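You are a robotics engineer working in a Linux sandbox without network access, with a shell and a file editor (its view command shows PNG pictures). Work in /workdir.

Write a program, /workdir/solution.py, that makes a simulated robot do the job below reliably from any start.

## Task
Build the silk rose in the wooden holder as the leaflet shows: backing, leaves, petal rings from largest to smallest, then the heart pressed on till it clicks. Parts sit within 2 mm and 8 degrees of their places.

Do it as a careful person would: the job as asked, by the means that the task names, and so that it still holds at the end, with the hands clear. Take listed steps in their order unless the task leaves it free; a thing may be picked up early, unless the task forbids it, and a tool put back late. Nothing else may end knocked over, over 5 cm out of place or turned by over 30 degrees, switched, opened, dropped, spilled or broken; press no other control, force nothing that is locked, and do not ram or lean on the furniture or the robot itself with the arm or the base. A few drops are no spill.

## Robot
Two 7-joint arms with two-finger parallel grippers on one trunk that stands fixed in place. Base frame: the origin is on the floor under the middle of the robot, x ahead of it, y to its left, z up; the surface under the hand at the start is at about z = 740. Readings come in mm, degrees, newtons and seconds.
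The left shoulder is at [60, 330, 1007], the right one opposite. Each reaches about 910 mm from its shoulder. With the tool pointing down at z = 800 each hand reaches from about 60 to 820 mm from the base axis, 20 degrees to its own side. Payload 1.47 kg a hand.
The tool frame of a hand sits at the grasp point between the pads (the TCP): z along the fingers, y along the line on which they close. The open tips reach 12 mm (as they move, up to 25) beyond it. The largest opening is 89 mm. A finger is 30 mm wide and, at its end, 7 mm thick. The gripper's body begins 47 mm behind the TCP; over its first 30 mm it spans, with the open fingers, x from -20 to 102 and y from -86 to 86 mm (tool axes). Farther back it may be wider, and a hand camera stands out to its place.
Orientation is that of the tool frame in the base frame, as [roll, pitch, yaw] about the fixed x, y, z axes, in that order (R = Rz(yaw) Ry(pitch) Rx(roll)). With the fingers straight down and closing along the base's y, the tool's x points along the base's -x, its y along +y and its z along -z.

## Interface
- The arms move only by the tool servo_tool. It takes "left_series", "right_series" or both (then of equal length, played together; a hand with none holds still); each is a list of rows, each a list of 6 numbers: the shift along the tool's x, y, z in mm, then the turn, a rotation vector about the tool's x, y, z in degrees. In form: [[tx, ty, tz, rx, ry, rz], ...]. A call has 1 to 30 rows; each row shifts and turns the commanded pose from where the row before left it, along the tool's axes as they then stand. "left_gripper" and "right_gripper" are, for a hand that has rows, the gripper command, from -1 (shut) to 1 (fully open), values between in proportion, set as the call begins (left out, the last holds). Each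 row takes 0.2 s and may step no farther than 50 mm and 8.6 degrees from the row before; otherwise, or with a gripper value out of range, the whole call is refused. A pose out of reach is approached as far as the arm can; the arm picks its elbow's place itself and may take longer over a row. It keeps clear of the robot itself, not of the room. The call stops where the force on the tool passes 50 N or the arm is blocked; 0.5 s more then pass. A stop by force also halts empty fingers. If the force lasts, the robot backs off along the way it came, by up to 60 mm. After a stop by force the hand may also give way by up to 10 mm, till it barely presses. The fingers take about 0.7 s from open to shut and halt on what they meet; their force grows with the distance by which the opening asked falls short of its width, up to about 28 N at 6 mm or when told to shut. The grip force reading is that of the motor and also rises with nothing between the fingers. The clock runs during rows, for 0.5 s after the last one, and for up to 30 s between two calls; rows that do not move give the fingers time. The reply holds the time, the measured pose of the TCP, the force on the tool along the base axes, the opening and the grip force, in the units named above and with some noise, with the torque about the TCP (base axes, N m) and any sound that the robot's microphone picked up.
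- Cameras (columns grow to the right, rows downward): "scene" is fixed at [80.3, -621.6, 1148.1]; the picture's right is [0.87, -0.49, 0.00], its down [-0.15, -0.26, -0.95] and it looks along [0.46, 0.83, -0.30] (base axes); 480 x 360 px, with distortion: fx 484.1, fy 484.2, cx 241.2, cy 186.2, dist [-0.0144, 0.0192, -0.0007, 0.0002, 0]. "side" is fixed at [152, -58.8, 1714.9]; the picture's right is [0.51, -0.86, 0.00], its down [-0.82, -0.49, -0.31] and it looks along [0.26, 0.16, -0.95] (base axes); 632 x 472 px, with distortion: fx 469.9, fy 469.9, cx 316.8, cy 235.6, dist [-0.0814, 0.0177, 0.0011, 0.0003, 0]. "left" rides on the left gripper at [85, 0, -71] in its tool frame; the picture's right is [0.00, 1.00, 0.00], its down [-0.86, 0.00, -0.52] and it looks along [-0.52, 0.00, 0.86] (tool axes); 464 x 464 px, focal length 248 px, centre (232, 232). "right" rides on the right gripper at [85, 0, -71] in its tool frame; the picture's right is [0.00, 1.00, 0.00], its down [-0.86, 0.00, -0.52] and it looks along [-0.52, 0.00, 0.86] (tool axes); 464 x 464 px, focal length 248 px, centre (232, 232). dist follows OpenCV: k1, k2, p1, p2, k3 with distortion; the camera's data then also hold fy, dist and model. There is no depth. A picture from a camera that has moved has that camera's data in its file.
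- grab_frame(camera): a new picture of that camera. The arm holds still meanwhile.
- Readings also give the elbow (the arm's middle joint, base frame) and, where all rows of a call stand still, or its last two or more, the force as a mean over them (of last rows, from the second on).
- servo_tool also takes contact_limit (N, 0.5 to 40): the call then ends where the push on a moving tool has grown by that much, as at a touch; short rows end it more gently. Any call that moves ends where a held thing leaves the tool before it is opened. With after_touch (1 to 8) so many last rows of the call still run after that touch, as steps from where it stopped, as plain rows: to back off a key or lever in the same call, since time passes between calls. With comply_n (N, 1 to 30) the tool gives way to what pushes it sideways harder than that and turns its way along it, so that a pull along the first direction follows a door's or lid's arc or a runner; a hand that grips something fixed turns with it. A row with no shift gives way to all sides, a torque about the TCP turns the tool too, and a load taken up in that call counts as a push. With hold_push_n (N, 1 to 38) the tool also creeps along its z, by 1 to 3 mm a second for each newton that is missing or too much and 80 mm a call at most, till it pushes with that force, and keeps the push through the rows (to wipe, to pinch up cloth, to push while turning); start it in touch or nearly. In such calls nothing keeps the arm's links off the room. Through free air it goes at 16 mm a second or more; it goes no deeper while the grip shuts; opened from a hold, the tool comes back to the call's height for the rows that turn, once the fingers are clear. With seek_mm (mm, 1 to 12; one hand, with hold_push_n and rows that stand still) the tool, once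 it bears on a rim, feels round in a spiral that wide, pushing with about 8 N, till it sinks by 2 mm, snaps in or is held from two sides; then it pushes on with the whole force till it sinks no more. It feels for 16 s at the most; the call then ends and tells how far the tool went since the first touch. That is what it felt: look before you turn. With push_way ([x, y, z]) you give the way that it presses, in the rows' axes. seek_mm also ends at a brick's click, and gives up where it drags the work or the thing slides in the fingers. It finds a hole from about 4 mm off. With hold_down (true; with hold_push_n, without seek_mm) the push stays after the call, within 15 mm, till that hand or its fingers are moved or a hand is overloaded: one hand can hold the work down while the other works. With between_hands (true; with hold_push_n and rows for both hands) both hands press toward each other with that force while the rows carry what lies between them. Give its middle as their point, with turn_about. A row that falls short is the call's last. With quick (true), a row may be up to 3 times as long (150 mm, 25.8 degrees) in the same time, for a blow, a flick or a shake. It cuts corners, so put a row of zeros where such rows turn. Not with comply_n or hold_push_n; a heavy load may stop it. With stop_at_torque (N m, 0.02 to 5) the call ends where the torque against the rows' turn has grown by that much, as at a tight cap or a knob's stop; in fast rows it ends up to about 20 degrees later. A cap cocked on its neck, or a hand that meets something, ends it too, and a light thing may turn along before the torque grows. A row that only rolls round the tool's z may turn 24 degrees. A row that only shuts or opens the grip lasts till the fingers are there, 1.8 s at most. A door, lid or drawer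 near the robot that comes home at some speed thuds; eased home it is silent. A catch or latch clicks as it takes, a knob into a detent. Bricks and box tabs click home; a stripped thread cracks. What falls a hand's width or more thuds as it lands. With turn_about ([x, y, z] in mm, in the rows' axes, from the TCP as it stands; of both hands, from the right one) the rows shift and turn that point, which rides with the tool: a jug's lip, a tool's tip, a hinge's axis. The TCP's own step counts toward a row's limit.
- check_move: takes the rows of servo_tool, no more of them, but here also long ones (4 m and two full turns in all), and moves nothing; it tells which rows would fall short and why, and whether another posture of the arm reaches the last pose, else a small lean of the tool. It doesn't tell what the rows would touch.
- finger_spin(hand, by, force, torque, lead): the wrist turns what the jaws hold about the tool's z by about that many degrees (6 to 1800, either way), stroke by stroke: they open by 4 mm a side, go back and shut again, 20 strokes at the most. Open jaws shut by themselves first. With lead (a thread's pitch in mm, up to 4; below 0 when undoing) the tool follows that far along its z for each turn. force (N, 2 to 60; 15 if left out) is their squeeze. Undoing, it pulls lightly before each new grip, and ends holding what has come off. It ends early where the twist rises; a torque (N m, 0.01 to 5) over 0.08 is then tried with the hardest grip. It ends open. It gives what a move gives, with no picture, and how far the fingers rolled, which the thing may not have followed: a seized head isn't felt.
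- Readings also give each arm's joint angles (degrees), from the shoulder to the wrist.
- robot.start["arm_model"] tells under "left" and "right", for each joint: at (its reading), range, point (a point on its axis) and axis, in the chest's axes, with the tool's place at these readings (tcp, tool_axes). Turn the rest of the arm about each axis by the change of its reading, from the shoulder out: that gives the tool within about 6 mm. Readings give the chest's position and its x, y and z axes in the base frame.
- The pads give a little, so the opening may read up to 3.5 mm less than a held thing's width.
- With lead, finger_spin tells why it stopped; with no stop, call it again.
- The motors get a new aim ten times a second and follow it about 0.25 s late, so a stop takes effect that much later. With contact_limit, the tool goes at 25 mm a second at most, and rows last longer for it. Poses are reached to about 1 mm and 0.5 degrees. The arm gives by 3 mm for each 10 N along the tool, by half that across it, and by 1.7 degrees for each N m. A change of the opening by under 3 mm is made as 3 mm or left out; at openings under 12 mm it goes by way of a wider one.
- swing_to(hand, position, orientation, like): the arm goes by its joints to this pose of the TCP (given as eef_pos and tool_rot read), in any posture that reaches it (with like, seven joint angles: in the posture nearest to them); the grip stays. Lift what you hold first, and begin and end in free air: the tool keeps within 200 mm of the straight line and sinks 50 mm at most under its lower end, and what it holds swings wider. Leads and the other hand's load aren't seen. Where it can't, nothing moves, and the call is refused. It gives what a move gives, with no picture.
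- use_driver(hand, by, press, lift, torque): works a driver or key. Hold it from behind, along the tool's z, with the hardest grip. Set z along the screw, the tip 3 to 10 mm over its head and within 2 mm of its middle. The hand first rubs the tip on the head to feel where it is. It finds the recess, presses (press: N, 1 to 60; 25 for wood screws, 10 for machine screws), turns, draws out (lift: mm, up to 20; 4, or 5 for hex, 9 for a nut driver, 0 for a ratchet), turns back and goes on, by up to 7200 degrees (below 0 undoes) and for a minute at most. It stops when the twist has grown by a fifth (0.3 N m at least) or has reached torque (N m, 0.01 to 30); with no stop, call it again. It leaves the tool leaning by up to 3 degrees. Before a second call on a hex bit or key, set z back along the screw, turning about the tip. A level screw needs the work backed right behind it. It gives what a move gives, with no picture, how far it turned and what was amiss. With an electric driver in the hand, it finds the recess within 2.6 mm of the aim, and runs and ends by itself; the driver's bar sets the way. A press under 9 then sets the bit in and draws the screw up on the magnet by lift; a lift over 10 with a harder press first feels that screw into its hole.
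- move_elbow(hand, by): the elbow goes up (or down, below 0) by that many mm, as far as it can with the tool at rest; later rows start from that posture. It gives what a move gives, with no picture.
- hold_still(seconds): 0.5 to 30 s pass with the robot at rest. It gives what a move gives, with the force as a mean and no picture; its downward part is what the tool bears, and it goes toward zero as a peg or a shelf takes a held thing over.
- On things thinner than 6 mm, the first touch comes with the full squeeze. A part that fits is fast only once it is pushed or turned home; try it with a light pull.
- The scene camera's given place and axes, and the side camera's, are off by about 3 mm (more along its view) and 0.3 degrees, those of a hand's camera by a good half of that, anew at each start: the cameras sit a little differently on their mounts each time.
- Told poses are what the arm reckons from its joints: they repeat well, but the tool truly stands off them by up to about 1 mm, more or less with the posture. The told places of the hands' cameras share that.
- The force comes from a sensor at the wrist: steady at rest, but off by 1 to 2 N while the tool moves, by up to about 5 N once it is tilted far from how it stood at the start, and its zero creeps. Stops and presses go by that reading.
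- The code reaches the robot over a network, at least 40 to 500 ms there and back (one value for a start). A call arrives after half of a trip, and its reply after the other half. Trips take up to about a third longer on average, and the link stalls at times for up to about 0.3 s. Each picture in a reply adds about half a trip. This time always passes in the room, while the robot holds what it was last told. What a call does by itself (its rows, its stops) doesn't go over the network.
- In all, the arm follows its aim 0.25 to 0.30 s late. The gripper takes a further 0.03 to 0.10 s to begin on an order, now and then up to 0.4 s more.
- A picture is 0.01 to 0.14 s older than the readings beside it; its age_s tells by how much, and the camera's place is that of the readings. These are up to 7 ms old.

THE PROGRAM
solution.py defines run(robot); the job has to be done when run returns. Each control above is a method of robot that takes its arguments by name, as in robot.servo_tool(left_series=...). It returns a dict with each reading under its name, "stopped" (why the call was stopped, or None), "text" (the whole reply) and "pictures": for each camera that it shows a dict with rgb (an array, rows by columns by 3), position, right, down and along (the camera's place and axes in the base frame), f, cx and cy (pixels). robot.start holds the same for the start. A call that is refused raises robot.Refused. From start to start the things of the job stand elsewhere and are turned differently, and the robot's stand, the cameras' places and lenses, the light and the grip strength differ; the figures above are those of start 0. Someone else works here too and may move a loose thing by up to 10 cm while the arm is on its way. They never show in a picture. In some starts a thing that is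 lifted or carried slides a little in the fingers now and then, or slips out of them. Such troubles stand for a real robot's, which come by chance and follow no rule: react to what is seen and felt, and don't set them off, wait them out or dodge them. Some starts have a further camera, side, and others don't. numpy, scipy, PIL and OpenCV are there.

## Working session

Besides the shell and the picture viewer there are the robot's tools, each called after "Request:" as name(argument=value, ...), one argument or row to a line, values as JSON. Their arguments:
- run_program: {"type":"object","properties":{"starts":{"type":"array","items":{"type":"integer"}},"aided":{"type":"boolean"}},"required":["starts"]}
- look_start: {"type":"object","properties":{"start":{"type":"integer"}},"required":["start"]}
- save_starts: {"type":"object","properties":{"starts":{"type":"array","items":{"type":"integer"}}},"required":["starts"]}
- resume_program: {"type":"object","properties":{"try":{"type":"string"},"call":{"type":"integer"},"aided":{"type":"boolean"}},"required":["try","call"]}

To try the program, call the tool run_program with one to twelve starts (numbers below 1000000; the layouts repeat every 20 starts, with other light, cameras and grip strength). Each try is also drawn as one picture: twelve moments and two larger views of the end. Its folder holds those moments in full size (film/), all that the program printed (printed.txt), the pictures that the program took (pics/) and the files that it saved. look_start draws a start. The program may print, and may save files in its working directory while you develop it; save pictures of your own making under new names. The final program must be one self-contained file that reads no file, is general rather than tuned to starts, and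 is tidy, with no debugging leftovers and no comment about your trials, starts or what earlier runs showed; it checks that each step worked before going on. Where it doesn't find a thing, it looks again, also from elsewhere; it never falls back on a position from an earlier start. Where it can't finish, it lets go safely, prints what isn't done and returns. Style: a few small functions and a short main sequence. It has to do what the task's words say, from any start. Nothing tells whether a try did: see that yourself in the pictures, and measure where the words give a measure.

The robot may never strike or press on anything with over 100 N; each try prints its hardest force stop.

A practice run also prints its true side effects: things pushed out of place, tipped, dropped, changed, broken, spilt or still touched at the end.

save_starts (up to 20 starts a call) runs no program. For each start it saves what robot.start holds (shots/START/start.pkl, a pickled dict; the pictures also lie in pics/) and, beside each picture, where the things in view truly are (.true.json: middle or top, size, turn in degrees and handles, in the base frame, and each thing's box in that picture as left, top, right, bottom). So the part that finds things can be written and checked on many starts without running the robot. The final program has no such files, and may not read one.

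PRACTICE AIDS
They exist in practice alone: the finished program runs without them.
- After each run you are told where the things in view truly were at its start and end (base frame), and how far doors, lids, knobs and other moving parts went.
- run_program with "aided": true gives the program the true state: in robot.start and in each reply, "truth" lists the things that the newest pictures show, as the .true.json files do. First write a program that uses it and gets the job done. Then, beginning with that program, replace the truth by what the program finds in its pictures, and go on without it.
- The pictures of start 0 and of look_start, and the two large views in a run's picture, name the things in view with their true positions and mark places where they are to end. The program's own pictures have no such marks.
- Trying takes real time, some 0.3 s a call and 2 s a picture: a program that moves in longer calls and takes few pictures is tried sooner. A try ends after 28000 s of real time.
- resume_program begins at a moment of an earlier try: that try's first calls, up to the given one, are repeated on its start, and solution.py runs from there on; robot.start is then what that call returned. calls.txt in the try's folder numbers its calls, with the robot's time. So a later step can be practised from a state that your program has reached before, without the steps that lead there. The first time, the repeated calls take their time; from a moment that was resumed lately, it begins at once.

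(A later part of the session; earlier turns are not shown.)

Request:
run_program(
  starts=[153,154,155,156,157,158,159,160,161,162],
)

```text
start 153: the program ran to its end; ended at 647 s after 347 calls; force stops 0; side effects: none; picture: runs/070_start153/film.png
truly, at the start (base frame, mm): brooch backing middle [500.0, -192.0, 760.0], turned 82.0 degrees; leaf collar middle [463.0, 64.0, 747.0], turned 128.0 degrees; largest petal ring middle [468.0, -338.0, 750.0], turned 116.0 degrees; large petal ring middle [428.0, 225.0, 752.0], turned -118.0 degrees; medium petal ring middle [347.0, -335.0, 753.0], turned 139.0 degrees; smallish petal ring middle [529.0, 213.0, 754.0], turned 28.0 degrees; small petal ring middle [418.0, -127.0, 754.0], turned 15.0 degrees; smallest petal ring middle [349.0, -18.0, 753.0], turned -70.0 degrees; rose heart middle [438.0, -209.0, 750.0], turned -31.0 degrees; large yellow ribbon reel middle [762.0, -500.0, 753.0], turned -70.0 degrees; leaflet middle [740.0, -61.0, 873.0], turned -93.0 degrees
truly, at the end (base frame, mm): brooch backing middle [517.0, -50.0, 785.0], turned 75.0 degrees; leaf collar middle [524.0, -63.0, 780.0], turned 29.0 degrees; largest petal ring middle [517.0, -50.0, 785.0], turned 126.0 degrees; large petal ring middle [516.0, -50.0, 791.0], turned -162.0 degrees; medium petal ring middle [516.0, -51.0, 795.0], turned 127.0 degrees; smallish petal ring middle [516.0, -50.0, 799.0], turned -2.0 degrees; small petal ring middle [516.0, -50.0, 802.0], turned -2.0 degrees; smallest petal ring middle [516.0, -50.0, 805.0], turned -92.0 degrees; rose heart middle [517.0, -50.0, 812.0], turned 108.0 degrees; brown stock box middle [762.0, 400.0, 769.0], turned -91.0 degrees; large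 yellow ribbon reel middle [762.0, -500.0, 753.0], turned -70.0 degrees
mount: the right hand did not arrive: stopped in row 6 (right hand): the held thing left the tool; the commanded pose is now the measured one
mount: the right hand did not arrive: stopped in row 9 (right hand): the held thing left the tool; the commanded pose is now the measured one

start 154: the program ran to its end; ended at 856 s after 407 calls; force stops 0; side effects: none; picture: runs/070_start154/film.png
truly, at the start (base frame, mm): brooch backing middle [316.0, -49.0, 760.0], turned 146.0 degrees; leaf collar middle [311.0, 251.0, 747.0], turned 108.0 degrees; largest petal ring middle [435.0, -163.0, 750.0], turned -85.0 degrees; large petal ring middle [474.0, 198.0, 752.0], turned 13.0 degrees; medium petal ring middle [432.0, -22.0, 753.0], turned 22.0 degrees; smallish petal ring middle [360.0, 81.0, 754.0], turned -140.0 degrees; small petal ring middle [279.0, 92.0, 754.0], turned 3.0 degrees; smallest petal ring middle [514.0, -259.0, 753.0], turned 43.0 degrees; rose heart middle [304.0, 11.0, 750.0], turned -88.0 degrees; leaflet middle [639.0, 77.0, 873.0], turned -92.0 degrees; large yellow ribbon reel middle [662.0, -400.0, 753.0], turned -70.0 degrees
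truly, at the end (base frame, mm): brooch backing middle [417.0, 50.0, 785.0], turned 139.0 degrees; leaf collar middle [423.0, 36.0, 780.0], turned 26.0 degrees; largest petal ring middle [415.0, 50.0, 785.0], turned -95.0 degrees; large petal ring middle [416.0, 49.0, 791.0], turned -20.0 degrees; medium petal ring middle [416.0, 50.0, 795.0], turned 52.0 degrees; smallish petal ring middle [417.0, 49.0, 799.0], turned -180.0 degrees; small petal ring middle [417.0, 50.0, 802.0], turned 90.0 degrees; smallest petal ring middle [416.0, 50.0, 805.0], turned 149.0 degrees; rose heart middle [417.0, 50.0, 812.0], turned 51.0 degrees; brown stock box middle [662.0, 500.0, 769.0], turned -91.0 degrees; large yellow ribbon reel middle [662.0, -400.0, 753.0], turned -70.0 degrees
mount: the right hand did not arrive: stopped in row 12 (right hand): the held thing left the tool; the commanded pose is now the measured one

start 155: the program ran to its end; ended at 568 s after 337 calls; force stops 0; side effects: none; picture: runs/070_start155/film.png
truly, at the start (base frame, mm): brooch backing middle [578.0, -22.0, 760.0], turned -96.0 degrees; leaf collar middle [430.0, 320.0, 747.0], turned -92.0 degrees; largest petal ring middle [565.0, -242.0, 750.0], turned -1.0 degrees; large petal ring middle [450.0, 54.0, 752.0], turned -114.0 degrees; medium petal ring middle [444.0, -94.0, 753.0], turned -108.0 degrees; smallish petal ring middle [343.0, 84.0, 754.0], turned 79.0 degrees; small petal ring middle [384.0, -209.0, 754.0], turned 54.0 degrees; smallest petal ring middle [578.0, -163.0, 753.0], turned -157.0 degrees; rose heart middle [404.0, -361.0, 750.0], turned 26.0 degrees; leaflet middle [735.0, -12.0, 873.0], turned -93.0 degrees
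truly, at the end (base frame, mm): brooch backing middle [517.0, 0.0, 785.0], turned -101.0 degrees; leaf collar middle [502.0, 0.0, 780.0], turned -90.0 degrees; largest petal ring middle [517.0, -1.0, 785.0], turned -20.0 degrees; large petal ring middle [517.0, 0.0, 791.0], turned -89.0 degrees; medium petal ring middle [517.0, 1.0, 795.0], turned -89.0 degrees; smallish petal ring middle [517.0, -1.0, 799.0], turned 91.0 degrees; small petal ring middle [517.0, 0.0, 802.0], turned 91.0 degrees; smallest petal ring middle [518.0, 0.0, 805.0], turned 149.0 degrees; rose heart middle [517.0, 0.0, 812.0], turned -142.0 degrees; brown stock box middle [762.0, 450.0, 769.0], turned -91.0 degrees; large yellow ribbon reel middle [762.0, -450.0, 753.0], turned -70.0 degrees

start 156: the program ran to its end; ended at 695 s after 415 calls; force stops 0; side effects: none; picture: runs/070_start156/film.png
truly, at the start (base frame, mm): brooch backing middle [350.0, 224.0, 760.0], turned 158.0 degrees; leaf collar middle [390.0, 365.0, 747.0], turned -93.0 degrees; largest petal ring middle [365.0, 7.0, 750.0], turned 47.0 degrees; large petal ring middle [543.0, 445.0, 752.0], turned -93.0 degrees; medium petal ring middle [382.0, -224.0, 753.0], turned -32.0 degrees; smallish petal ring middle [517.0, 186.0, 754.0], turned -166.0 degrees; small petal ring middle [524.0, 98.0, 754.0], turned 79.0 degrees; smallest petal ring middle [382.0, -134.0, 753.0], turned 38.0 degrees; rose heart middle [406.0, 193.0, 750.0], turned 126.0 degrees; leaflet middle [667.0, 31.0, 873.0], turned -92.0 degrees
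truly, at the end (base frame, mm): brooch backing middle [467.0, 101.0, 785.0], turned 159.0 degrees; leaf collar middle [452.0, 100.0, 780.0], turned -90.0 degrees; largest petal ring middle [467.0, 100.0, 785.0], turned 52.0 degrees; large petal ring middle [466.0, 100.0, 791.0], turned -91.0 degrees; medium petal ring middle [466.0, 101.0, 795.0], turned -19.0 degrees; smallish petal ring middle [467.0, 101.0, 799.0], turned 178.0 degrees; small petal ring middle [467.0, 101.0, 802.0], turned 88.0 degrees; smallest petal ring middle [467.0, 101.0, 805.0], turned 25.0 degrees; rose heart middle [467.0, 101.0, 812.0], turned -57.0 degrees; brown stock box middle [712.0, 550.0, 769.0], turned -91.0 degrees; large yellow ribbon reel middle [712.0, -350.0, 753.0], turned -70.0 degrees
mount: the left hand did not arrive: stopped in row 8 (left hand): the held thing left the tool; the commanded pose is now the measured one

start 157: the program ran to its end; ended at 601 s after 345 calls; force stops 0; side effects: none; picture: runs/070_start157/film.png
truly, at the start (base frame, mm): brooch backing middle [300.0, 27.0, 760.0], turned 45.0 degrees; leaf collar middle [388.0, 306.0, 747.0], turned -61.0 degrees; largest petal ring middle [336.0, -147.0, 750.0], turned 24.0 degrees; large petal ring middle [294.0, 124.0, 752.0], turned -26.0 degrees; medium petal ring middle [478.0, 22.0, 753.0], turned 176.0 degrees; smallish petal ring middle [349.0, 438.0, 754.0], turned 151.0 degrees; small petal ring middle [488.0, 115.0, 754.0], turned -162.0 degrees; smallest petal ring middle [477.0, -71.0, 753.0], turned -15.0 degrees; rose heart middle [366.0, 22.0, 750.0], turned -32.0 degrees; leaflet middle [632.0, 81.0, 873.0], turned -89.0 degrees; large yellow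 ribbon reel middle [662.0, -350.0, 753.0], turned -70.0 degrees
truly, at the end (base frame, mm): brooch backing middle [417.0, 100.0, 785.0], turned 42.0 degrees; leaf collar middle [402.0, 101.0, 780.0], turned -93.0 degrees; largest petal ring middle [418.0, 99.0, 785.0], turned 50.0 degrees; large petal ring middle [417.0, 100.0, 791.0], turned -91.0 degrees; medium petal ring middle [418.0, 100.0, 795.0], turned -165.0 degrees; smallish petal ring middle [417.0, 100.0, 799.0], turned 178.0 degrees; small petal ring middle [417.0, 100.0, 802.0], turned -92.0 degrees; smallest petal ring middle [418.0, 100.0, 805.0], turned 30.0 degrees; rose heart middle [417.0, 100.0, 812.0], turned 162.0 degrees; brown stock box middle [662.0, 550.0, 769.0], turned -91.0 degrees; large yellow ribbon reel middle [662.0, -350.0, 753.0], turned -70.0 degrees

start 158: the program ran to its end; ended at 549 s after 331 calls; force stops 0; side effects: none; picture: runs/070_start158/film.png
truly, at the start (base frame, mm): brooch backing middle [470.0, -153.0, 760.0], turned 24.0 degrees; leaf collar middle [360.0, 290.0, 747.0], turned 88.0 degrees; largest petal ring middle [462.0, -271.0, 750.0], turned 83.0 degrees; large petal ring middle [593.0, 270.0, 752.0], turned -121.0 degrees; medium petal ring middle [375.0, 151.0, 753.0], turned 41.0 degrees; smallish petal ring middle [495.0, 381.0, 754.0], turned 29.0 degrees; small petal ring middle [545.0, -63.0, 754.0], turned -163.0 degrees; smallest petal ring middle [319.0, -23.0, 753.0], turned -98.0 degrees; rose heart middle [471.0, -38.0, 750.0], turned 173.0 degrees; leaflet middle [695.0, -15.0, 873.0], turned -90.0 degrees
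truly, at the end (base frame, mm): brooch backing middle [468.0, 50.0, 785.0], turned 23.0 degrees; leaf collar middle [476.0, 37.0, 780.0], turned 30.0 degrees; largest petal ring middle [468.0, 49.0, 785.0], turned 52.0 degrees; large petal ring middle [468.0, 51.0, 791.0], turned -163.0 degrees; medium petal ring middle [467.0, 50.0, 795.0], turned 54.0 degrees; smallish petal ring middle [468.0, 50.0, 799.0], turned 2.0 degrees; small petal ring middle [467.0, 50.0, 802.0], turned -178.0 degrees; smallest petal ring middle [467.0, 49.0, 805.0], turned -91.0 degrees; rose heart middle [468.0, 50.0, 812.0], turned 66.0 degrees; brown stock box middle [712.0, 500.0, 769.0], turned -91.0 degrees

start 159: the program ran to its end; ended at 620 s after 361 calls; force stops 0; side effects: none; picture: runs/070_start159/film.png
truly, at the start (base frame, mm): brooch backing middle [255.0, -183.0, 760.0], turned 84.0 degrees; leaf collar middle [310.0, 222.0, 747.0], turned 65.0 degrees; largest petal ring middle [373.0, -357.0, 750.0], turned -170.0 degrees; large petal ring middle [470.0, 142.0, 752.0], turned -61.0 degrees; medium petal ring middle [494.0, -254.0, 753.0], turned -173.0 degrees; smallish petal ring middle [458.0, 357.0, 754.0], turned 145.0 degrees; small petal ring middle [325.0, -36.0, 754.0], turned 49.0 degrees; smallest petal ring middle [275.0, -113.0, 753.0], turned -154.0 degrees; rose heart middle [492.0, 42.0, 750.0], turned -92.0 degrees; leaflet middle [641.0, 0.0, 873.0], turned -90.0 degrees; large yellow ribbon reel middle [662.0, -450.0, 753.0], turned -70.0 degrees
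truly, at the end (base frame, mm): brooch backing middle [417.0, 1.0, 785.0], turned 86.0 degrees; leaf collar middle [424.0, -12.0, 780.0], turned 28.0 degrees; largest petal ring middle [417.0, 2.0, 785.0], turned -163.0 degrees; large petal ring middle [416.0, 1.0, 791.0], turned -89.0 degrees; medium petal ring middle [417.0, 1.0, 795.0], turned -164.0 degrees; smallish petal ring middle [417.0, 0.0, 799.0], turned 90.0 degrees; small petal ring middle [417.0, 1.0, 802.0], turned 90.0 degrees; smallest petal ring middle [417.0, 1.0, 805.0], turned -90.0 degrees; rose heart middle [417.0, 1.0, 812.0], turned -80.0 degrees; brown stock box middle [662.0, 450.0, 769.0], turned -91.0 degrees; large yellow ribbon reel middle [662.0, -450.0, 753.0], turned -70.0 degrees
clear_away: the small petal ring has moved

start 160: the program ran to its end; ended at 579 s after 314 calls; force stops 0; side effects: none; picture: runs/070_start160/film.png
truly, at the start (base frame, mm): brooch backing middle [581.0, 115.0, 760.0], turned -103.0 degrees; leaf collar middle [398.0, 362.0, 747.0], turned 36.0 degrees; largest petal ring middle [517.0, -105.0, 750.0], turned -103.0 degrees; large petal ring middle [540.0, 285.0, 752.0], turned 175.0 degrees; medium petal ring middle [428.0, 69.0, 753.0], turned 155.0 degrees; smallish petal ring middle [578.0, 390.0, 754.0], turned 70.0 degrees; small petal ring middle [348.0, -31.0, 754.0], turned -145.0 degrees; smallest petal ring middle [414.0, -26.0, 753.0], turned -165.0 degrees; rose heart middle [580.0, 33.0, 750.0], turned 18.0 degrees; leaflet middle [736.0, 99.0, 873.0], turned -92.0 degrees
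truly, at the end (base frame, mm): brooch backing middle [517.0, 100.0, 785.0], turned -109.0 degrees; leaf collar middle [525.0, 87.0, 780.0], turned 31.0 degrees; largest petal ring middle [516.0, 101.0, 785.0], turned -90.0 degrees; large petal ring middle [517.0, 100.0, 791.0], turned -162.0 degrees; medium petal ring middle [517.0, 100.0, 795.0], turned -162.0 degrees; smallish petal ring middle [517.0, 99.0, 799.0], turned 96.0 degrees; small petal ring middle [517.0, 100.0, 802.0], turned -91.0 degrees; smallest petal ring middle [516.0, 101.0, 805.0], turned 150.0 degrees; rose heart middle [517.0, 100.0, 812.0], turned 165.0 degrees; brown stock box middle [762.0, 550.0, 769.0], turned -91.0 degrees; large yellow ribbon reel middle [762.0, -350.0, 753.0], turned -70.0 degrees

start 161: the program ran to its end; ended at 637 s after 328 calls; force stops 0; side effects: none; picture: runs/070_start161/film.png
truly, at the start (base frame, mm): brooch backing middle [599.0, 121.0, 760.0], turned 177.0 degrees; leaf collar middle [420.0, 317.0, 747.0], turned -77.0 degrees; largest petal ring middle [545.0, -334.0, 750.0], turned -51.0 degrees; large petal ring middle [415.0, 89.0, 752.0], turned 132.0 degrees; medium petal ring middle [428.0, -261.0, 753.0], turned 93.0 degrees; smallish petal ring middle [634.0, 311.0, 754.0], turned -115.0 degrees; small petal ring middle [584.0, -86.0, 754.0], turned 23.0 degrees; smallest petal ring middle [353.0, -75.0, 753.0], turned -53.0 degrees; rose heart middle [571.0, 60.0, 750.0], turned -151.0 degrees; leaflet middle [746.0, 10.0, 873.0], turned -89.0 degrees
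truly, at the end (base frame, mm): brooch backing middle [517.0, 1.0, 785.0], turned 180.0 degrees; leaf collar middle [502.0, 1.0, 780.0], turned -90.0 degrees; largest petal ring middle [516.0, 0.0, 785.0], turned -19.0 degrees; large petal ring middle [517.0, 1.0, 791.0], turned 127.0 degrees; medium petal ring middle [517.0, 1.0, 795.0], turned 127.0 degrees; smallish petal ring middle [517.0, 1.0, 799.0], turned -89.0 degrees; small petal ring middle [517.0, 1.0, 802.0], turned 91.0 degrees; smallest petal ring middle [517.0, 0.0, 805.0], turned -89.0 degrees; rose heart middle [517.0, 1.0, 812.0], turned -132.0 degrees; brown stock box middle [762.0, 450.0, 769.0], turned -91.0 degrees; large yellow ribbon reel middle [762.0, -450.0, 753.0], turned -70.0 degrees

start 162: the program ran to its end; ended at 634 s after 346 calls; force stops 0; side effects: none; picture: runs/070_start162/film.png
truly, at the start (base frame, mm): brooch backing middle [337.0, 117.0, 760.0], turned -171.0 degrees; leaf collar middle [433.0, 331.0, 747.0], turned 21.0 degrees; largest petal ring middle [624.0, -265.0, 750.0], turned -124.0 degrees; large petal ring middle [558.0, 177.0, 752.0], turned -11.0 degrees; medium petal ring middle [507.0, -171.0, 753.0], turned -120.0 degrees; smallish petal ring middle [591.0, 305.0, 754.0], turned -81.0 degrees; small petal ring middle [357.0, -79.0, 754.0], turned 34.0 degrees; smallest petal ring middle [397.0, 24.0, 753.0], turned -151.0 degrees; rose heart middle [466.0, 211.0, 750.0], turned -42.0 degrees; large yellow ribbon reel middle [762.0, -400.0, 753.0], turned -70.0 degrees; leaflet middle [741.0, 50.0, 873.0], turned -90.0 degrees
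truly, at the end (base frame, mm): brooch backing middle [517.0, 50.0, 785.0], turned -167.0 degrees; leaf collar middle [525.0, 37.0, 780.0], turned 31.0 degrees; largest petal ring middle [516.0, 50.0, 785.0], turned -91.0 degrees; large petal ring middle [517.0, 50.0, 791.0], turned -18.0 degrees; medium petal ring middle [518.0, 50.0, 795.0], turned -90.0 degrees; smallish petal ring middle [517.0, 50.0, 799.0], turned -90.0 degrees; small petal ring middle [517.0, 49.0, 802.0], turned 0.0 degrees; smallest petal ring middle [517.0, 50.0, 805.0], turned 150.0 degrees; rose heart middle [517.0, 50.0, 812.0], turned 138.0 degrees; brown stock box middle [762.0, 500.0, 769.0], turned -91.0 degrees; large yellow ribbon reel middle [762.0, -400.0, 753.0], turned -70.0 degrees
mount: the left hand did not arrive: stopped in row 7 (left hand): the held thing left the tool; the commanded pose is now the measured one
mount: the leaf collar has moved
```

```bash
cd /workdir && cmp solution.py dev/final_v6.py && cat > dev/yaw.py <<'E'
import sys
for l in sys.stdin:
    s,*y=map(int,l.split()); e=[(a+90+m/2)%m-m/2 for a,m in zip(y,(120,72,72,72,90,90,120))]; print(s,e,max(map(abs,e)))
E
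python3 dev/yaw.py <<'E'
153 29 126 -162 127 -2 -2 -92
154 26 -95 -20 52 -180 90 149
155 -90 -20 -89 -89 91 91 149
156 -90 52 -91 -19 178 88 25
157 -93 50 -91 -165 178 -92 30
158 30 52 -163 54 2 -178 -91
159 28 -163 -89 -164 90 90 -90
160 31 -90 -162 -162 96 -91 150
161 -90 -19 127 127 -89 91 -89
162 31 -91 -18 -90 -90 0 150
E
```

```text
153 [-1.0, 0.0, 0.0, 1.0, -2.0, -2.0, -2.0] 2.0
154 [-4.0, -5.0, -2.0, -2.0, 0.0, 0.0, -1.0] 5.0
155 [0.0, -2.0, 1.0, 1.0, 1.0, 1.0, -1.0] 2.0
156 [0.0, -2.0, -1.0, -1.0, -2.0, -2.0, -5.0] 5.0
157 [-3.0, -4.0, -1.0, -3.0, -2.0, -2.0, 0.0] 4.0
158 [0.0, -2.0, -1.0, 0.0, 2.0, 2.0, -1.0] 2.0
159 [-2.0, -1.0, 1.0, -2.0, 0.0, 0.0, 0.0] 2.0
160 [1.0, 0.0, 0.0, 0.0, 6.0, -1.0, 0.0] 6.0
161 [0.0, -1.0, 1.0, 1.0, 1.0, 1.0, 1.0] 1.0
162 [1.0, -1.0, 0.0, 0.0, 0.0, 0.0, 0.0] 1.0
```

View /workdir/runs/070_start154/film.png

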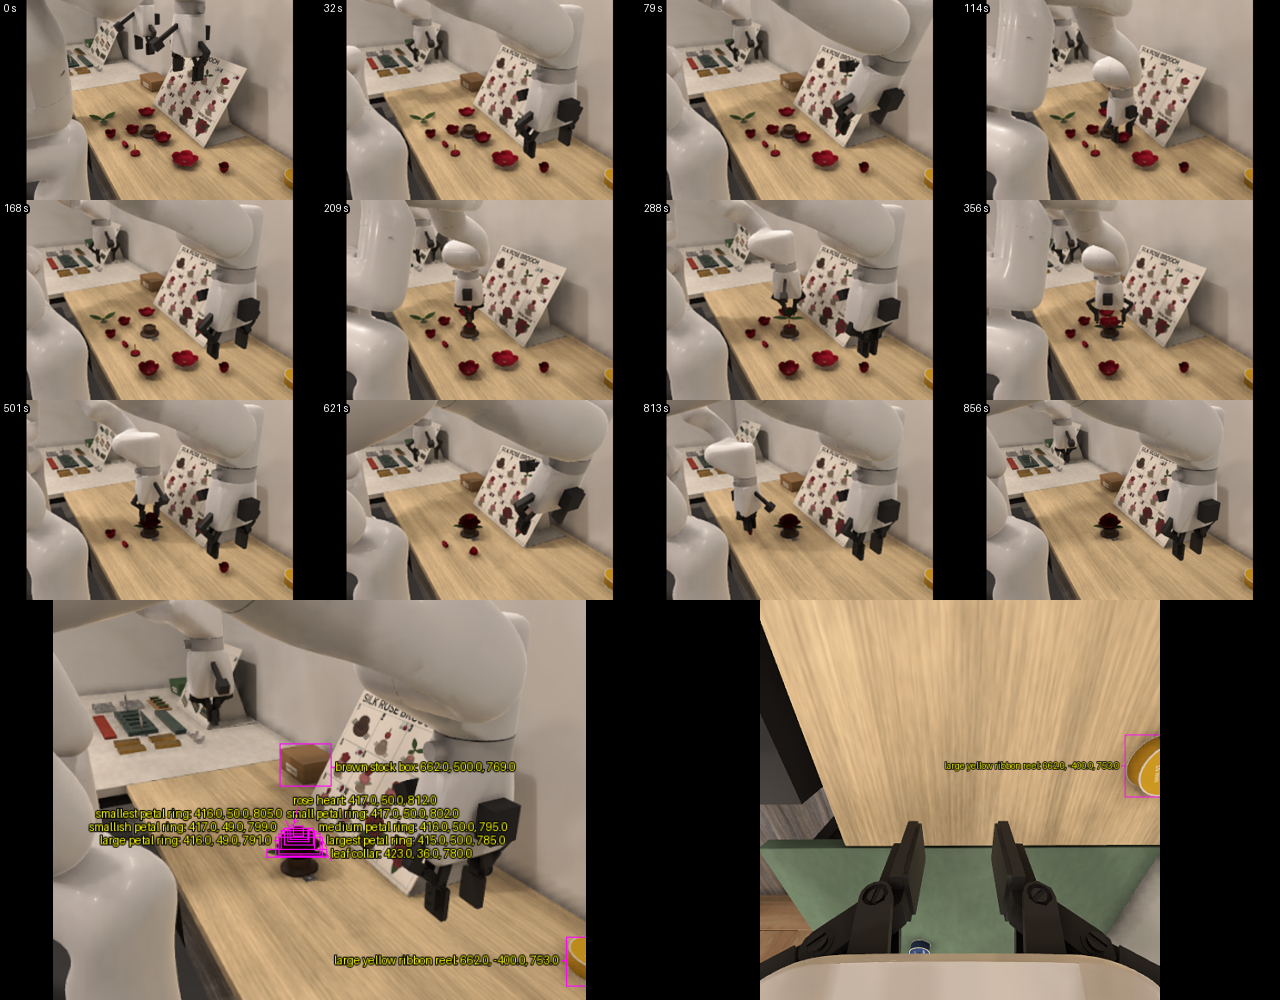

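Request:
run_program(
  starts=[163,164,165,166,167,168,169,170,171,172],
)

```text
start 163: the program ran to its end; ended at 680 s after 364 calls; force stops 0; side effects: none; picture: runs/071_start163/film.png
truly, at the start (base frame, mm): brooch backing middle [398.0, 341.0, 760.0], turned -104.0 degrees; leaf collar middle [291.0, 359.0, 747.0], turned 167.0 degrees; largest petal ring middle [322.0, -286.0, 750.0], turned 177.0 degrees; large petal ring middle [435.0, 259.0, 752.0], turned 1.0 degrees; medium petal ring middle [346.0, 114.0, 753.0], turned 12.0 degrees; smallish petal ring middle [444.0, 108.0, 754.0], turned 17.0 degrees; small petal ring middle [469.0, 3.0, 754.0], turned 174.0 degrees; smallest petal ring middle [310.0, 24.0, 753.0], turned 25.0 degrees; rose heart middle [458.0, -56.0, 750.0], turned 26.0 degrees; leaflet middle [628.0, 58.0, 873.0], turned -94.0 degrees
truly, at the end (base frame, mm): brooch backing middle [418.0, 50.0, 785.0], turned -103.0 degrees; leaf collar middle [425.0, 63.0, 780.0], turned 152.0 degrees; largest petal ring middle [417.0, 51.0, 785.0], turned -163.0 degrees; large petal ring middle [417.0, 49.0, 791.0], turned -17.0 degrees; medium petal ring middle [417.0, 49.0, 795.0], turned 57.0 degrees; smallish petal ring middle [417.0, 49.0, 799.0], turned 7.0 degrees; small petal ring middle [418.0, 50.0, 802.0], turned -173.0 degrees; smallest petal ring middle [418.0, 50.0, 805.0], turned 34.0 degrees; rose heart middle [418.0, 50.0, 812.0], turned -62.0 degrees; brown stock box middle [662.0, 500.0, 769.0], turned -91.0 degrees; large yellow ribbon reel middle [662.0, -400.0, 753.0], turned -70.0 degrees

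start 164: the program ran to its end; ended at 577 s after 328 calls; force stops 0; side effects: none; picture: runs/071_start164/film.png
truly, at the start (base frame, mm): brooch backing middle [372.0, -132.0, 760.0], turned -155.0 degrees; leaf collar middle [343.0, 189.0, 747.0], turned 154.0 degrees; largest petal ring middle [554.0, -301.0, 750.0], turned -102.0 degrees; large petal ring middle [284.0, 23.0, 752.0], turned -160.0 degrees; medium petal ring middle [362.0, -219.0, 753.0], turned 102.0 degrees; smallish petal ring middle [467.0, 314.0, 754.0], turned -162.0 degrees; small petal ring middle [406.0, -326.0, 754.0], turned -142.0 degrees; smallest petal ring middle [305.0, -325.0, 753.0], turned 109.0 degrees; rose heart middle [435.0, -174.0, 750.0], turned -137.0 degrees; leaflet middle [641.0, 0.0, 873.0], turned -90.0 degrees; large yellow ribbon reel middle [662.0, -450.0, 753.0], turned -70.0 degrees
truly, at the end (base frame, mm): brooch backing middle [417.0, 0.0, 785.0], turned -157.0 degrees; leaf collar middle [425.0, 13.0, 780.0], turned 150.0 degrees; largest petal ring middle [417.0, 1.0, 785.0], turned -162.0 degrees; large petal ring middle [417.0, 0.0, 791.0], turned -162.0 degrees; medium petal ring middle [417.0, -1.0, 795.0], turned 127.0 degrees; smallish petal ring middle [417.0, -1.0, 799.0], turned -178.0 degrees; small petal ring middle [417.0, 0.0, 802.0], turned -178.0 degrees; smallest petal ring middle [416.0, 0.0, 805.0], turned 152.0 degrees; rose heart middle [417.0, 0.0, 812.0], turned 63.0 degrees; brown stock box middle [662.0, 450.0, 769.0], turned -91.0 degrees; large yellow ribbon reel middle [662.0, -450.0, 753.0], turned -70.0 degrees
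mount: the backing has moved

start 165: the program ran to its end; ended at 657 s after 353 calls; force stops 0; side effects: none; picture: runs/071_start165/film.png
truly, at the start (base frame, mm): brooch backing middle [470.0, 500.0, 760.0], turned -134.0 degrees; leaf collar middle [364.0, 459.0, 747.0], turned -68.0 degrees; largest petal ring middle [496.0, -163.0, 750.0], turned -18.0 degrees; large petal ring middle [392.0, 194.0, 752.0], turned 131.0 degrees; medium petal ring middle [380.0, -142.0, 753.0], turned -6.0 degrees; smallish petal ring middle [270.0, 247.0, 754.0], turned 169.0 degrees; small petal ring middle [380.0, 36.0, 754.0], turned -101.0 degrees; smallest petal ring middle [266.0, 70.0, 753.0], turned 101.0 degrees; rose heart middle [260.0, 0.0, 750.0], turned -85.0 degrees; leaflet middle [644.0, 133.0, 873.0], turned -89.0 degrees; large yellow ribbon reel middle [662.0, -350.0, 753.0], turned -70.0 degrees
truly, at the end (base frame, mm): brooch backing middle [417.0, 100.0, 785.0], turned -138.0 degrees; leaf collar middle [402.0, 101.0, 780.0], turned -91.0 degrees; largest petal ring middle [416.0, 100.0, 785.0], turned -21.0 degrees; large petal ring middle [417.0, 101.0, 791.0], turned 125.0 degrees; medium petal ring middle [416.0, 101.0, 795.0], turned -19.0 degrees; smallish petal ring middle [417.0, 101.0, 799.0], turned 179.0 degrees; small petal ring middle [416.0, 100.0, 802.0], turned -1.0 degrees; smallest petal ring middle [416.0, 101.0, 805.0], turned 146.0 degrees; rose heart middle [417.0, 100.0, 812.0], turned 38.0 degrees; brown stock box middle [662.0, 550.0, 769.0], turned -91.0 degrees; large yellow ribbon reel middle [662.0, -350.0, 753.0], turned -70.0 degrees
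mount: the backing has moved

start 166: the program ran to its end; ended at 761 s after 378 calls; force stops 0; side effects: none; picture: runs/071_start166/film.png
truly, at the start (base frame, mm): brooch backing middle [447.0, -30.0, 760.0], turned -133.0 degrees; leaf collar middle [290.0, 302.0, 747.0], turned -25.0 degrees; largest petal ring middle [432.0, -137.0, 750.0], turned 138.0 degrees; large petal ring middle [389.0, 154.0, 752.0], turned -16.0 degrees; medium petal ring middle [283.0, 70.0, 753.0], turned 88.0 degrees; smallish petal ring middle [460.0, 288.0, 754.0], turned -145.0 degrees; small petal ring middle [501.0, 173.0, 754.0], turned 76.0 degrees; smallest petal ring middle [260.0, 162.0, 753.0], turned -86.0 degrees; rose heart middle [364.0, 3.0, 750.0], turned 157.0 degrees; leaflet middle [641.0, 96.0, 873.0], turned -90.0 degrees; large yellow ribbon reel middle [662.0, -350.0, 753.0], turned -70.0 degrees; brown stock box middle [662.0, 550.0, 769.0], turned -91.0 degrees
truly, at the end (base frame, mm): brooch backing middle [417.0, 101.0, 785.0], turned -130.0 degrees; leaf collar middle [401.0, 100.0, 780.0], turned -86.0 degrees; largest petal ring middle [417.0, 101.0, 785.0], turned 128.0 degrees; large petal ring middle [416.0, 101.0, 791.0], turned -13.0 degrees; medium petal ring middle [417.0, 101.0, 795.0], turned 130.0 degrees; smallish petal ring middle [417.0, 100.0, 799.0], turned -175.0 degrees; small petal ring middle [417.0, 101.0, 802.0], turned -175.0 degrees; smallest petal ring middle [417.0, 100.0, 805.0], turned -88.0 degrees; rose heart middle [417.0, 101.0, 812.0], turned 126.0 degrees; brown stock box middle [662.0, 550.0, 769.0], turned -91.0 degrees; large yellow ribbon reel middle [662.0, -350.0,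 753.0], turned -70.0 degrees
mount: the left hand did not arrive: out of reach

start 167: the program ran to its end; ended at 560 s after 328 calls; force stops 0; side effects: none; picture: runs/071_start167/film.png
truly, at the start (base frame, mm): brooch backing middle [339.0, 187.0, 760.0], turned -158.0 degrees; leaf collar middle [423.0, 339.0, 747.0], turned -97.0 degrees; largest petal ring middle [406.0, -169.0, 750.0], turned -9.0 degrees; large petal ring middle [446.0, 178.0, 752.0], turned -39.0 degrees; medium petal ring middle [374.0, -13.0, 753.0], turned -9.0 degrees; smallish petal ring middle [503.0, 465.0, 754.0], turned 78.0 degrees; small petal ring middle [512.0, -279.0, 754.0], turned 49.0 degrees; smallest petal ring middle [485.0, -60.0, 753.0], turned -53.0 degrees; rose heart middle [473.0, 86.0, 750.0], turned 168.0 degrees; leaflet middle [695.0, 54.0, 873.0], turned -90.0 degrees
truly, at the end (base frame, mm): brooch backing middle [517.0, 101.0, 785.0], turned -158.0 degrees; leaf collar middle [502.0, 101.0, 780.0], turned -90.0 degrees; largest petal ring middle [516.0, 100.0, 785.0], turned -20.0 degrees; large petal ring middle [516.0, 101.0, 791.0], turned -89.0 degrees; medium petal ring middle [517.0, 102.0, 795.0], turned -18.0 degrees; smallish petal ring middle [517.0, 101.0, 799.0], turned 94.0 degrees; small petal ring middle [517.0, 100.0, 802.0], turned 1.0 degrees; smallest petal ring middle [516.0, 101.0, 805.0], turned -89.0 degrees; rose heart middle [517.0, 101.0, 812.0], turned -142.0 degrees; brown stock box middle [762.0, 550.0, 769.0], turned -91.0 degrees; large yellow ribbon reel middle [762.0, -350.0, 753.0], turned -70.0 degrees

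start 168: the program ran to its end; ended at 659 s after 365 calls; force stops 0; side effects: none; picture: runs/071_start168/film.png
truly, at the start (base frame, mm): brooch backing middle [357.0, 239.0, 760.0], turned -90.0 degrees; leaf collar middle [395.0, 76.0, 747.0], turned 120.0 degrees; largest petal ring middle [488.0, -235.0, 750.0], turned 41.0 degrees; large petal ring middle [523.0, 319.0, 752.0], turned -104.0 degrees; medium petal ring middle [436.0, -117.0, 753.0], turned -103.0 degrees; smallish petal ring middle [619.0, 425.0, 754.0], turned -104.0 degrees; small petal ring middle [568.0, 125.0, 754.0], turned -5.0 degrees; smallest petal ring middle [362.0, -88.0, 753.0], turned 68.0 degrees; rose heart middle [512.0, 220.0, 750.0], turned 44.0 degrees; leaflet middle [720.0, 137.0, 873.0], turned -87.0 degrees
truly, at the end (base frame, mm): brooch backing middle [517.0, 100.0, 785.0], turned -90.0 degrees; leaf collar middle [523.0, 87.0, 780.0], turned 28.0 degrees; largest petal ring middle [517.0, 99.0, 785.0], turned 51.0 degrees; large petal ring middle [516.0, 100.0, 791.0], turned -92.0 degrees; medium petal ring middle [516.0, 100.0, 795.0], turned -19.0 degrees; smallish petal ring middle [517.0, 100.0, 799.0], turned -88.0 degrees; small petal ring middle [516.0, 99.0, 802.0], turned 5.0 degrees; smallest petal ring middle [517.0, 100.0, 805.0], turned 30.0 degrees; rose heart middle [517.0, 100.0, 812.0], turned -103.0 degrees; brown stock box middle [762.0, 550.0, 769.0], turned -91.0 degrees
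mount: the backing has moved

start 169: the program ran to its end; ended at 660 s after 331 calls; force stops 0; side effects: none; picture: runs/071_start169/film.png
truly, at the start (base frame, mm): brooch backing middle [379.0, -118.0, 760.0], turned -65.0 degrees; leaf collar middle [418.0, 400.0, 747.0], turned 77.0 degrees; largest petal ring middle [646.0, -256.0, 750.0], turned -80.0 degrees; large petal ring middle [344.0, 1.0, 752.0], turned 83.0 degrees; medium petal ring middle [479.0, -227.0, 753.0], turned 124.0 degrees; smallish petal ring middle [473.0, 272.0, 754.0], turned 8.0 degrees; small petal ring middle [496.0, 147.0, 754.0], turned -157.0 degrees; smallest petal ring middle [378.0, -188.0, 753.0], turned 132.0 degrees; rose heart middle [426.0, 23.0, 750.0], turned 167.0 degrees; leaflet middle [666.0, 48.0, 873.0], turned -93.0 degrees
truly, at the end (base frame, mm): brooch backing middle [467.0, 51.0, 785.0], turned -67.0 degrees; leaf collar middle [475.0, 38.0, 780.0], turned 30.0 degrees; largest petal ring middle [466.0, 51.0, 785.0], turned -91.0 degrees; large petal ring middle [467.0, 51.0, 791.0], turned 126.0 degrees; medium petal ring middle [467.0, 50.0, 795.0], turned 126.0 degrees; smallish petal ring middle [467.0, 50.0, 799.0], turned 1.0 degrees; small petal ring middle [467.0, 50.0, 802.0], turned -89.0 degrees; smallest petal ring middle [467.0, 51.0, 805.0], turned 152.0 degrees; rose heart middle [467.0, 51.0, 812.0], turned -98.0 degrees; brown stock box middle [712.0, 500.0, 769.0], turned -91.0 degrees; large yellow ribbon reel middle [712.0, -400.0, 753.0], turned -70.0 degrees

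start 170: the program ran to its end; ended at 587 s after 351 calls; force stops 0; side effects: none; picture: runs/071_start170/film.png
truly, at the start (base frame, mm): brooch backing middle [275.0, 276.0, 760.0], turned 20.0 degrees; leaf collar middle [381.0, 157.0, 747.0], turned -93.0 degrees; largest petal ring middle [388.0, -289.0, 750.0], turned -5.0 degrees; large petal ring middle [332.0, -27.0, 752.0], turned 146.0 degrees; medium petal ring middle [305.0, -165.0, 753.0], turned -50.0 degrees; smallish petal ring middle [522.0, 253.0, 754.0], turned 138.0 degrees; small petal ring middle [467.0, -127.0, 754.0], turned -72.0 degrees; smallest petal ring middle [464.0, -201.0, 753.0], turned 15.0 degrees; rose heart middle [454.0, -11.0, 750.0], turned -167.0 degrees; leaflet middle [649.0, -60.0, 873.0], turned -90.0 degrees; large yellow ribbon reel middle [662.0, -500.0, 753.0], turned -70.0 degrees
truly, at the end (base frame, mm): brooch backing middle [418.0, -50.0, 785.0], turned 14.0 degrees; leaf collar middle [403.0, -50.0, 780.0], turned -92.0 degrees; largest petal ring middle [417.0, -51.0, 785.0], turned -21.0 degrees; large petal ring middle [419.0, -50.0, 791.0], turned 125.0 degrees; medium petal ring middle [418.0, -50.0, 795.0], turned -17.0 degrees; smallish petal ring middle [418.0, -50.0, 799.0], turned 90.0 degrees; small petal ring middle [417.0, -50.0, 802.0], turned -6.0 degrees; smallest petal ring middle [419.0, -50.0, 805.0], turned 28.0 degrees; rose heart middle [418.0, -50.0, 812.0], turned 137.0 degrees; brown stock box middle [662.0, 400.0, 769.0], turned -91.0 degrees; large yellow ribbon reel middle [662.0, -500.0, 753.0], turned -70.0 degrees

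start 171: the program ran to its end; ended at 556 s after 327 calls; force stops 0; side effects: none; picture: runs/071_start171/film.png
truly, at the start (base frame, mm): brooch backing middle [479.0, -98.0, 760.0], turned 151.0 degrees; leaf collar middle [414.0, 379.0, 747.0], turned -124.0 degrees; largest petal ring middle [518.0, -208.0, 750.0], turned 140.0 degrees; large petal ring middle [396.0, 28.0, 752.0], turned -95.0 degrees; medium petal ring middle [386.0, -210.0, 753.0], turned -70.0 degrees; smallish petal ring middle [367.0, 122.0, 754.0], turned -49.0 degrees; small petal ring middle [365.0, 226.0, 754.0], turned 0.0 degrees; smallest petal ring middle [555.0, 169.0, 753.0], turned -67.0 degrees; rose heart middle [566.0, 103.0, 750.0], turned -123.0 degrees; leaflet middle [713.0, 197.0, 873.0], turned -93.0 degrees
truly, at the end (base frame, mm): brooch backing middle [518.0, 100.0, 785.0], turned 148.0 degrees; leaf collar middle [526.0, 113.0, 780.0], turned 148.0 degrees; largest petal ring middle [519.0, 101.0, 785.0], turned 123.0 degrees; large petal ring middle [517.0, 100.0, 791.0], turned -91.0 degrees; medium petal ring middle [518.0, 100.0, 795.0], turned -91.0 degrees; smallish petal ring middle [518.0, 100.0, 799.0], turned -91.0 degrees; small petal ring middle [518.0, 99.0, 802.0], turned 1.0 degrees; smallest petal ring middle [518.0, 99.0, 805.0], turned -93.0 degrees; rose heart middle [518.0, 100.0, 812.0], turned 169.0 degrees; brown stock box middle [762.0, 550.0, 769.0], turned -91.0 degrees; large yellow ribbon reel middle [762.0, -350.0, 753.0], turned -70.0 degrees

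start 172: the program ran to its end; ended at 644 s after 310 calls; force stops 0; side effects: none; picture: runs/071_start172/film.png
truly, at the start (base frame, mm): brooch backing middle [489.0, -83.0, 760.0], turned -118.0 degrees; leaf collar middle [372.0, 175.0, 747.0], turned 159.0 degrees; largest petal ring middle [534.0, -340.0, 750.0], turned 128.0 degrees; large petal ring middle [340.0, -34.0, 752.0], turned -117.0 degrees; medium petal ring middle [365.0, -256.0, 753.0], turned 44.0 degrees; smallish petal ring middle [524.0, 265.0, 754.0], turned -41.0 degrees; small petal ring middle [482.0, -170.0, 754.0], turned 150.0 degrees; smallest petal ring middle [238.0, -209.0, 753.0], turned -71.0 degrees; rose heart middle [312.0, -336.0, 750.0], turned -104.0 degrees; leaflet middle [640.0, -29.0, 873.0], turned -87.0 degrees; large yellow ribbon reel middle [662.0, -500.0, 753.0], turned -70.0 degrees
truly, at the end (base frame, mm): brooch backing middle [417.0, -49.0, 785.0], turned -114.0 degrees; leaf collar middle [425.0, -37.0, 780.0], turned 145.0 degrees; largest petal ring middle [418.0, -49.0, 785.0], turned 123.0 degrees; large petal ring middle [416.0, -49.0, 791.0], turned -91.0 degrees; medium petal ring middle [417.0, -50.0, 795.0], turned 56.0 degrees; smallish petal ring middle [416.0, -49.0, 799.0], turned 3.0 degrees; small petal ring middle [417.0, -49.0, 802.0], turned 93.0 degrees; smallest petal ring middle [417.0, -50.0, 805.0], turned -87.0 degrees; rose heart middle [417.0, -49.0, 812.0], turned 63.0 degrees; brown stock box middle [662.0, 400.0, 769.0], turned -91.0 degrees; large yellow ribbon reel middle [662.0, -500.0, 753.0], turned -70.0 degrees
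```

```bash
cd /workdir && cmp solution.py dev/final_v6.py && echo "solution.py is the tested file"; grep -c "LOG\|DEV\|truth\|open(" solution.py; python3 dev/yaw.py <<'E'
163 152 -163 -17 57 7 -173 34
164 150 -162 -162 127 -178 -178 152
165 -91 -21 125 -19 179 -1 146
166 -86 128 -13 130 -175 -175 -88
167 -90 -20 -89 -18 94 1 -89
168 28 51 -92 -19 -88 5 30
169 30 -91 126 126 1 -89 152
170 -92 -21 125 -17 90 -6 28
171 148 123 -91 -91 -91 1 -93
172 145 123 -91 56 3 93 -87
E
grep -c "left the tool" runs/07[01]_*/printed.txt | grep -v ":0"; echo "not done / no click:"; grep -l "Not done\|not clicked" runs/07[01]_*/printed.txt
```

```text
solution.py is the tested file
0
163 [2.0, -1.0, 1.0, 3.0, 7.0, 7.0, 4.0] 7.0
164 [0.0, 0.0, 0.0, 1.0, 2.0, 2.0, 2.0] 2.0
165 [-1.0, -3.0, -1.0, -1.0, -1.0, -1.0, -4.0] 4.0
166 [4.0, 2.0, 5.0, 4.0, 5.0, 5.0, 2.0] 5.0
167 [0.0, -2.0, 1.0, 0.0, 4.0, 1.0, 1.0] 4.0
168 [-2.0, -3.0, -2.0, -1.0, 2.0, 5.0, 0.0] 5.0
169 [0.0, -1.0, 0.0, 0.0, 1.0, 1.0, 2.0] 2.0
170 [-2.0, -3.0, -1.0, 1.0, 0.0, -6.0, -2.0] 6.0
171 [-2.0, -3.0, -1.0, -1.0, -1.0, 1.0, -3.0] 3.0
172 [-5.0, -3.0, -1.0, 2.0, 3.0, 3.0, 3.0] 5.0
runs/070_start153/printed.txt:2
runs/070_start154/printed.txt:1
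runs/070_start156/printed.txt:1
runs/070_start162/printed.txt:1
not done / no click:
```

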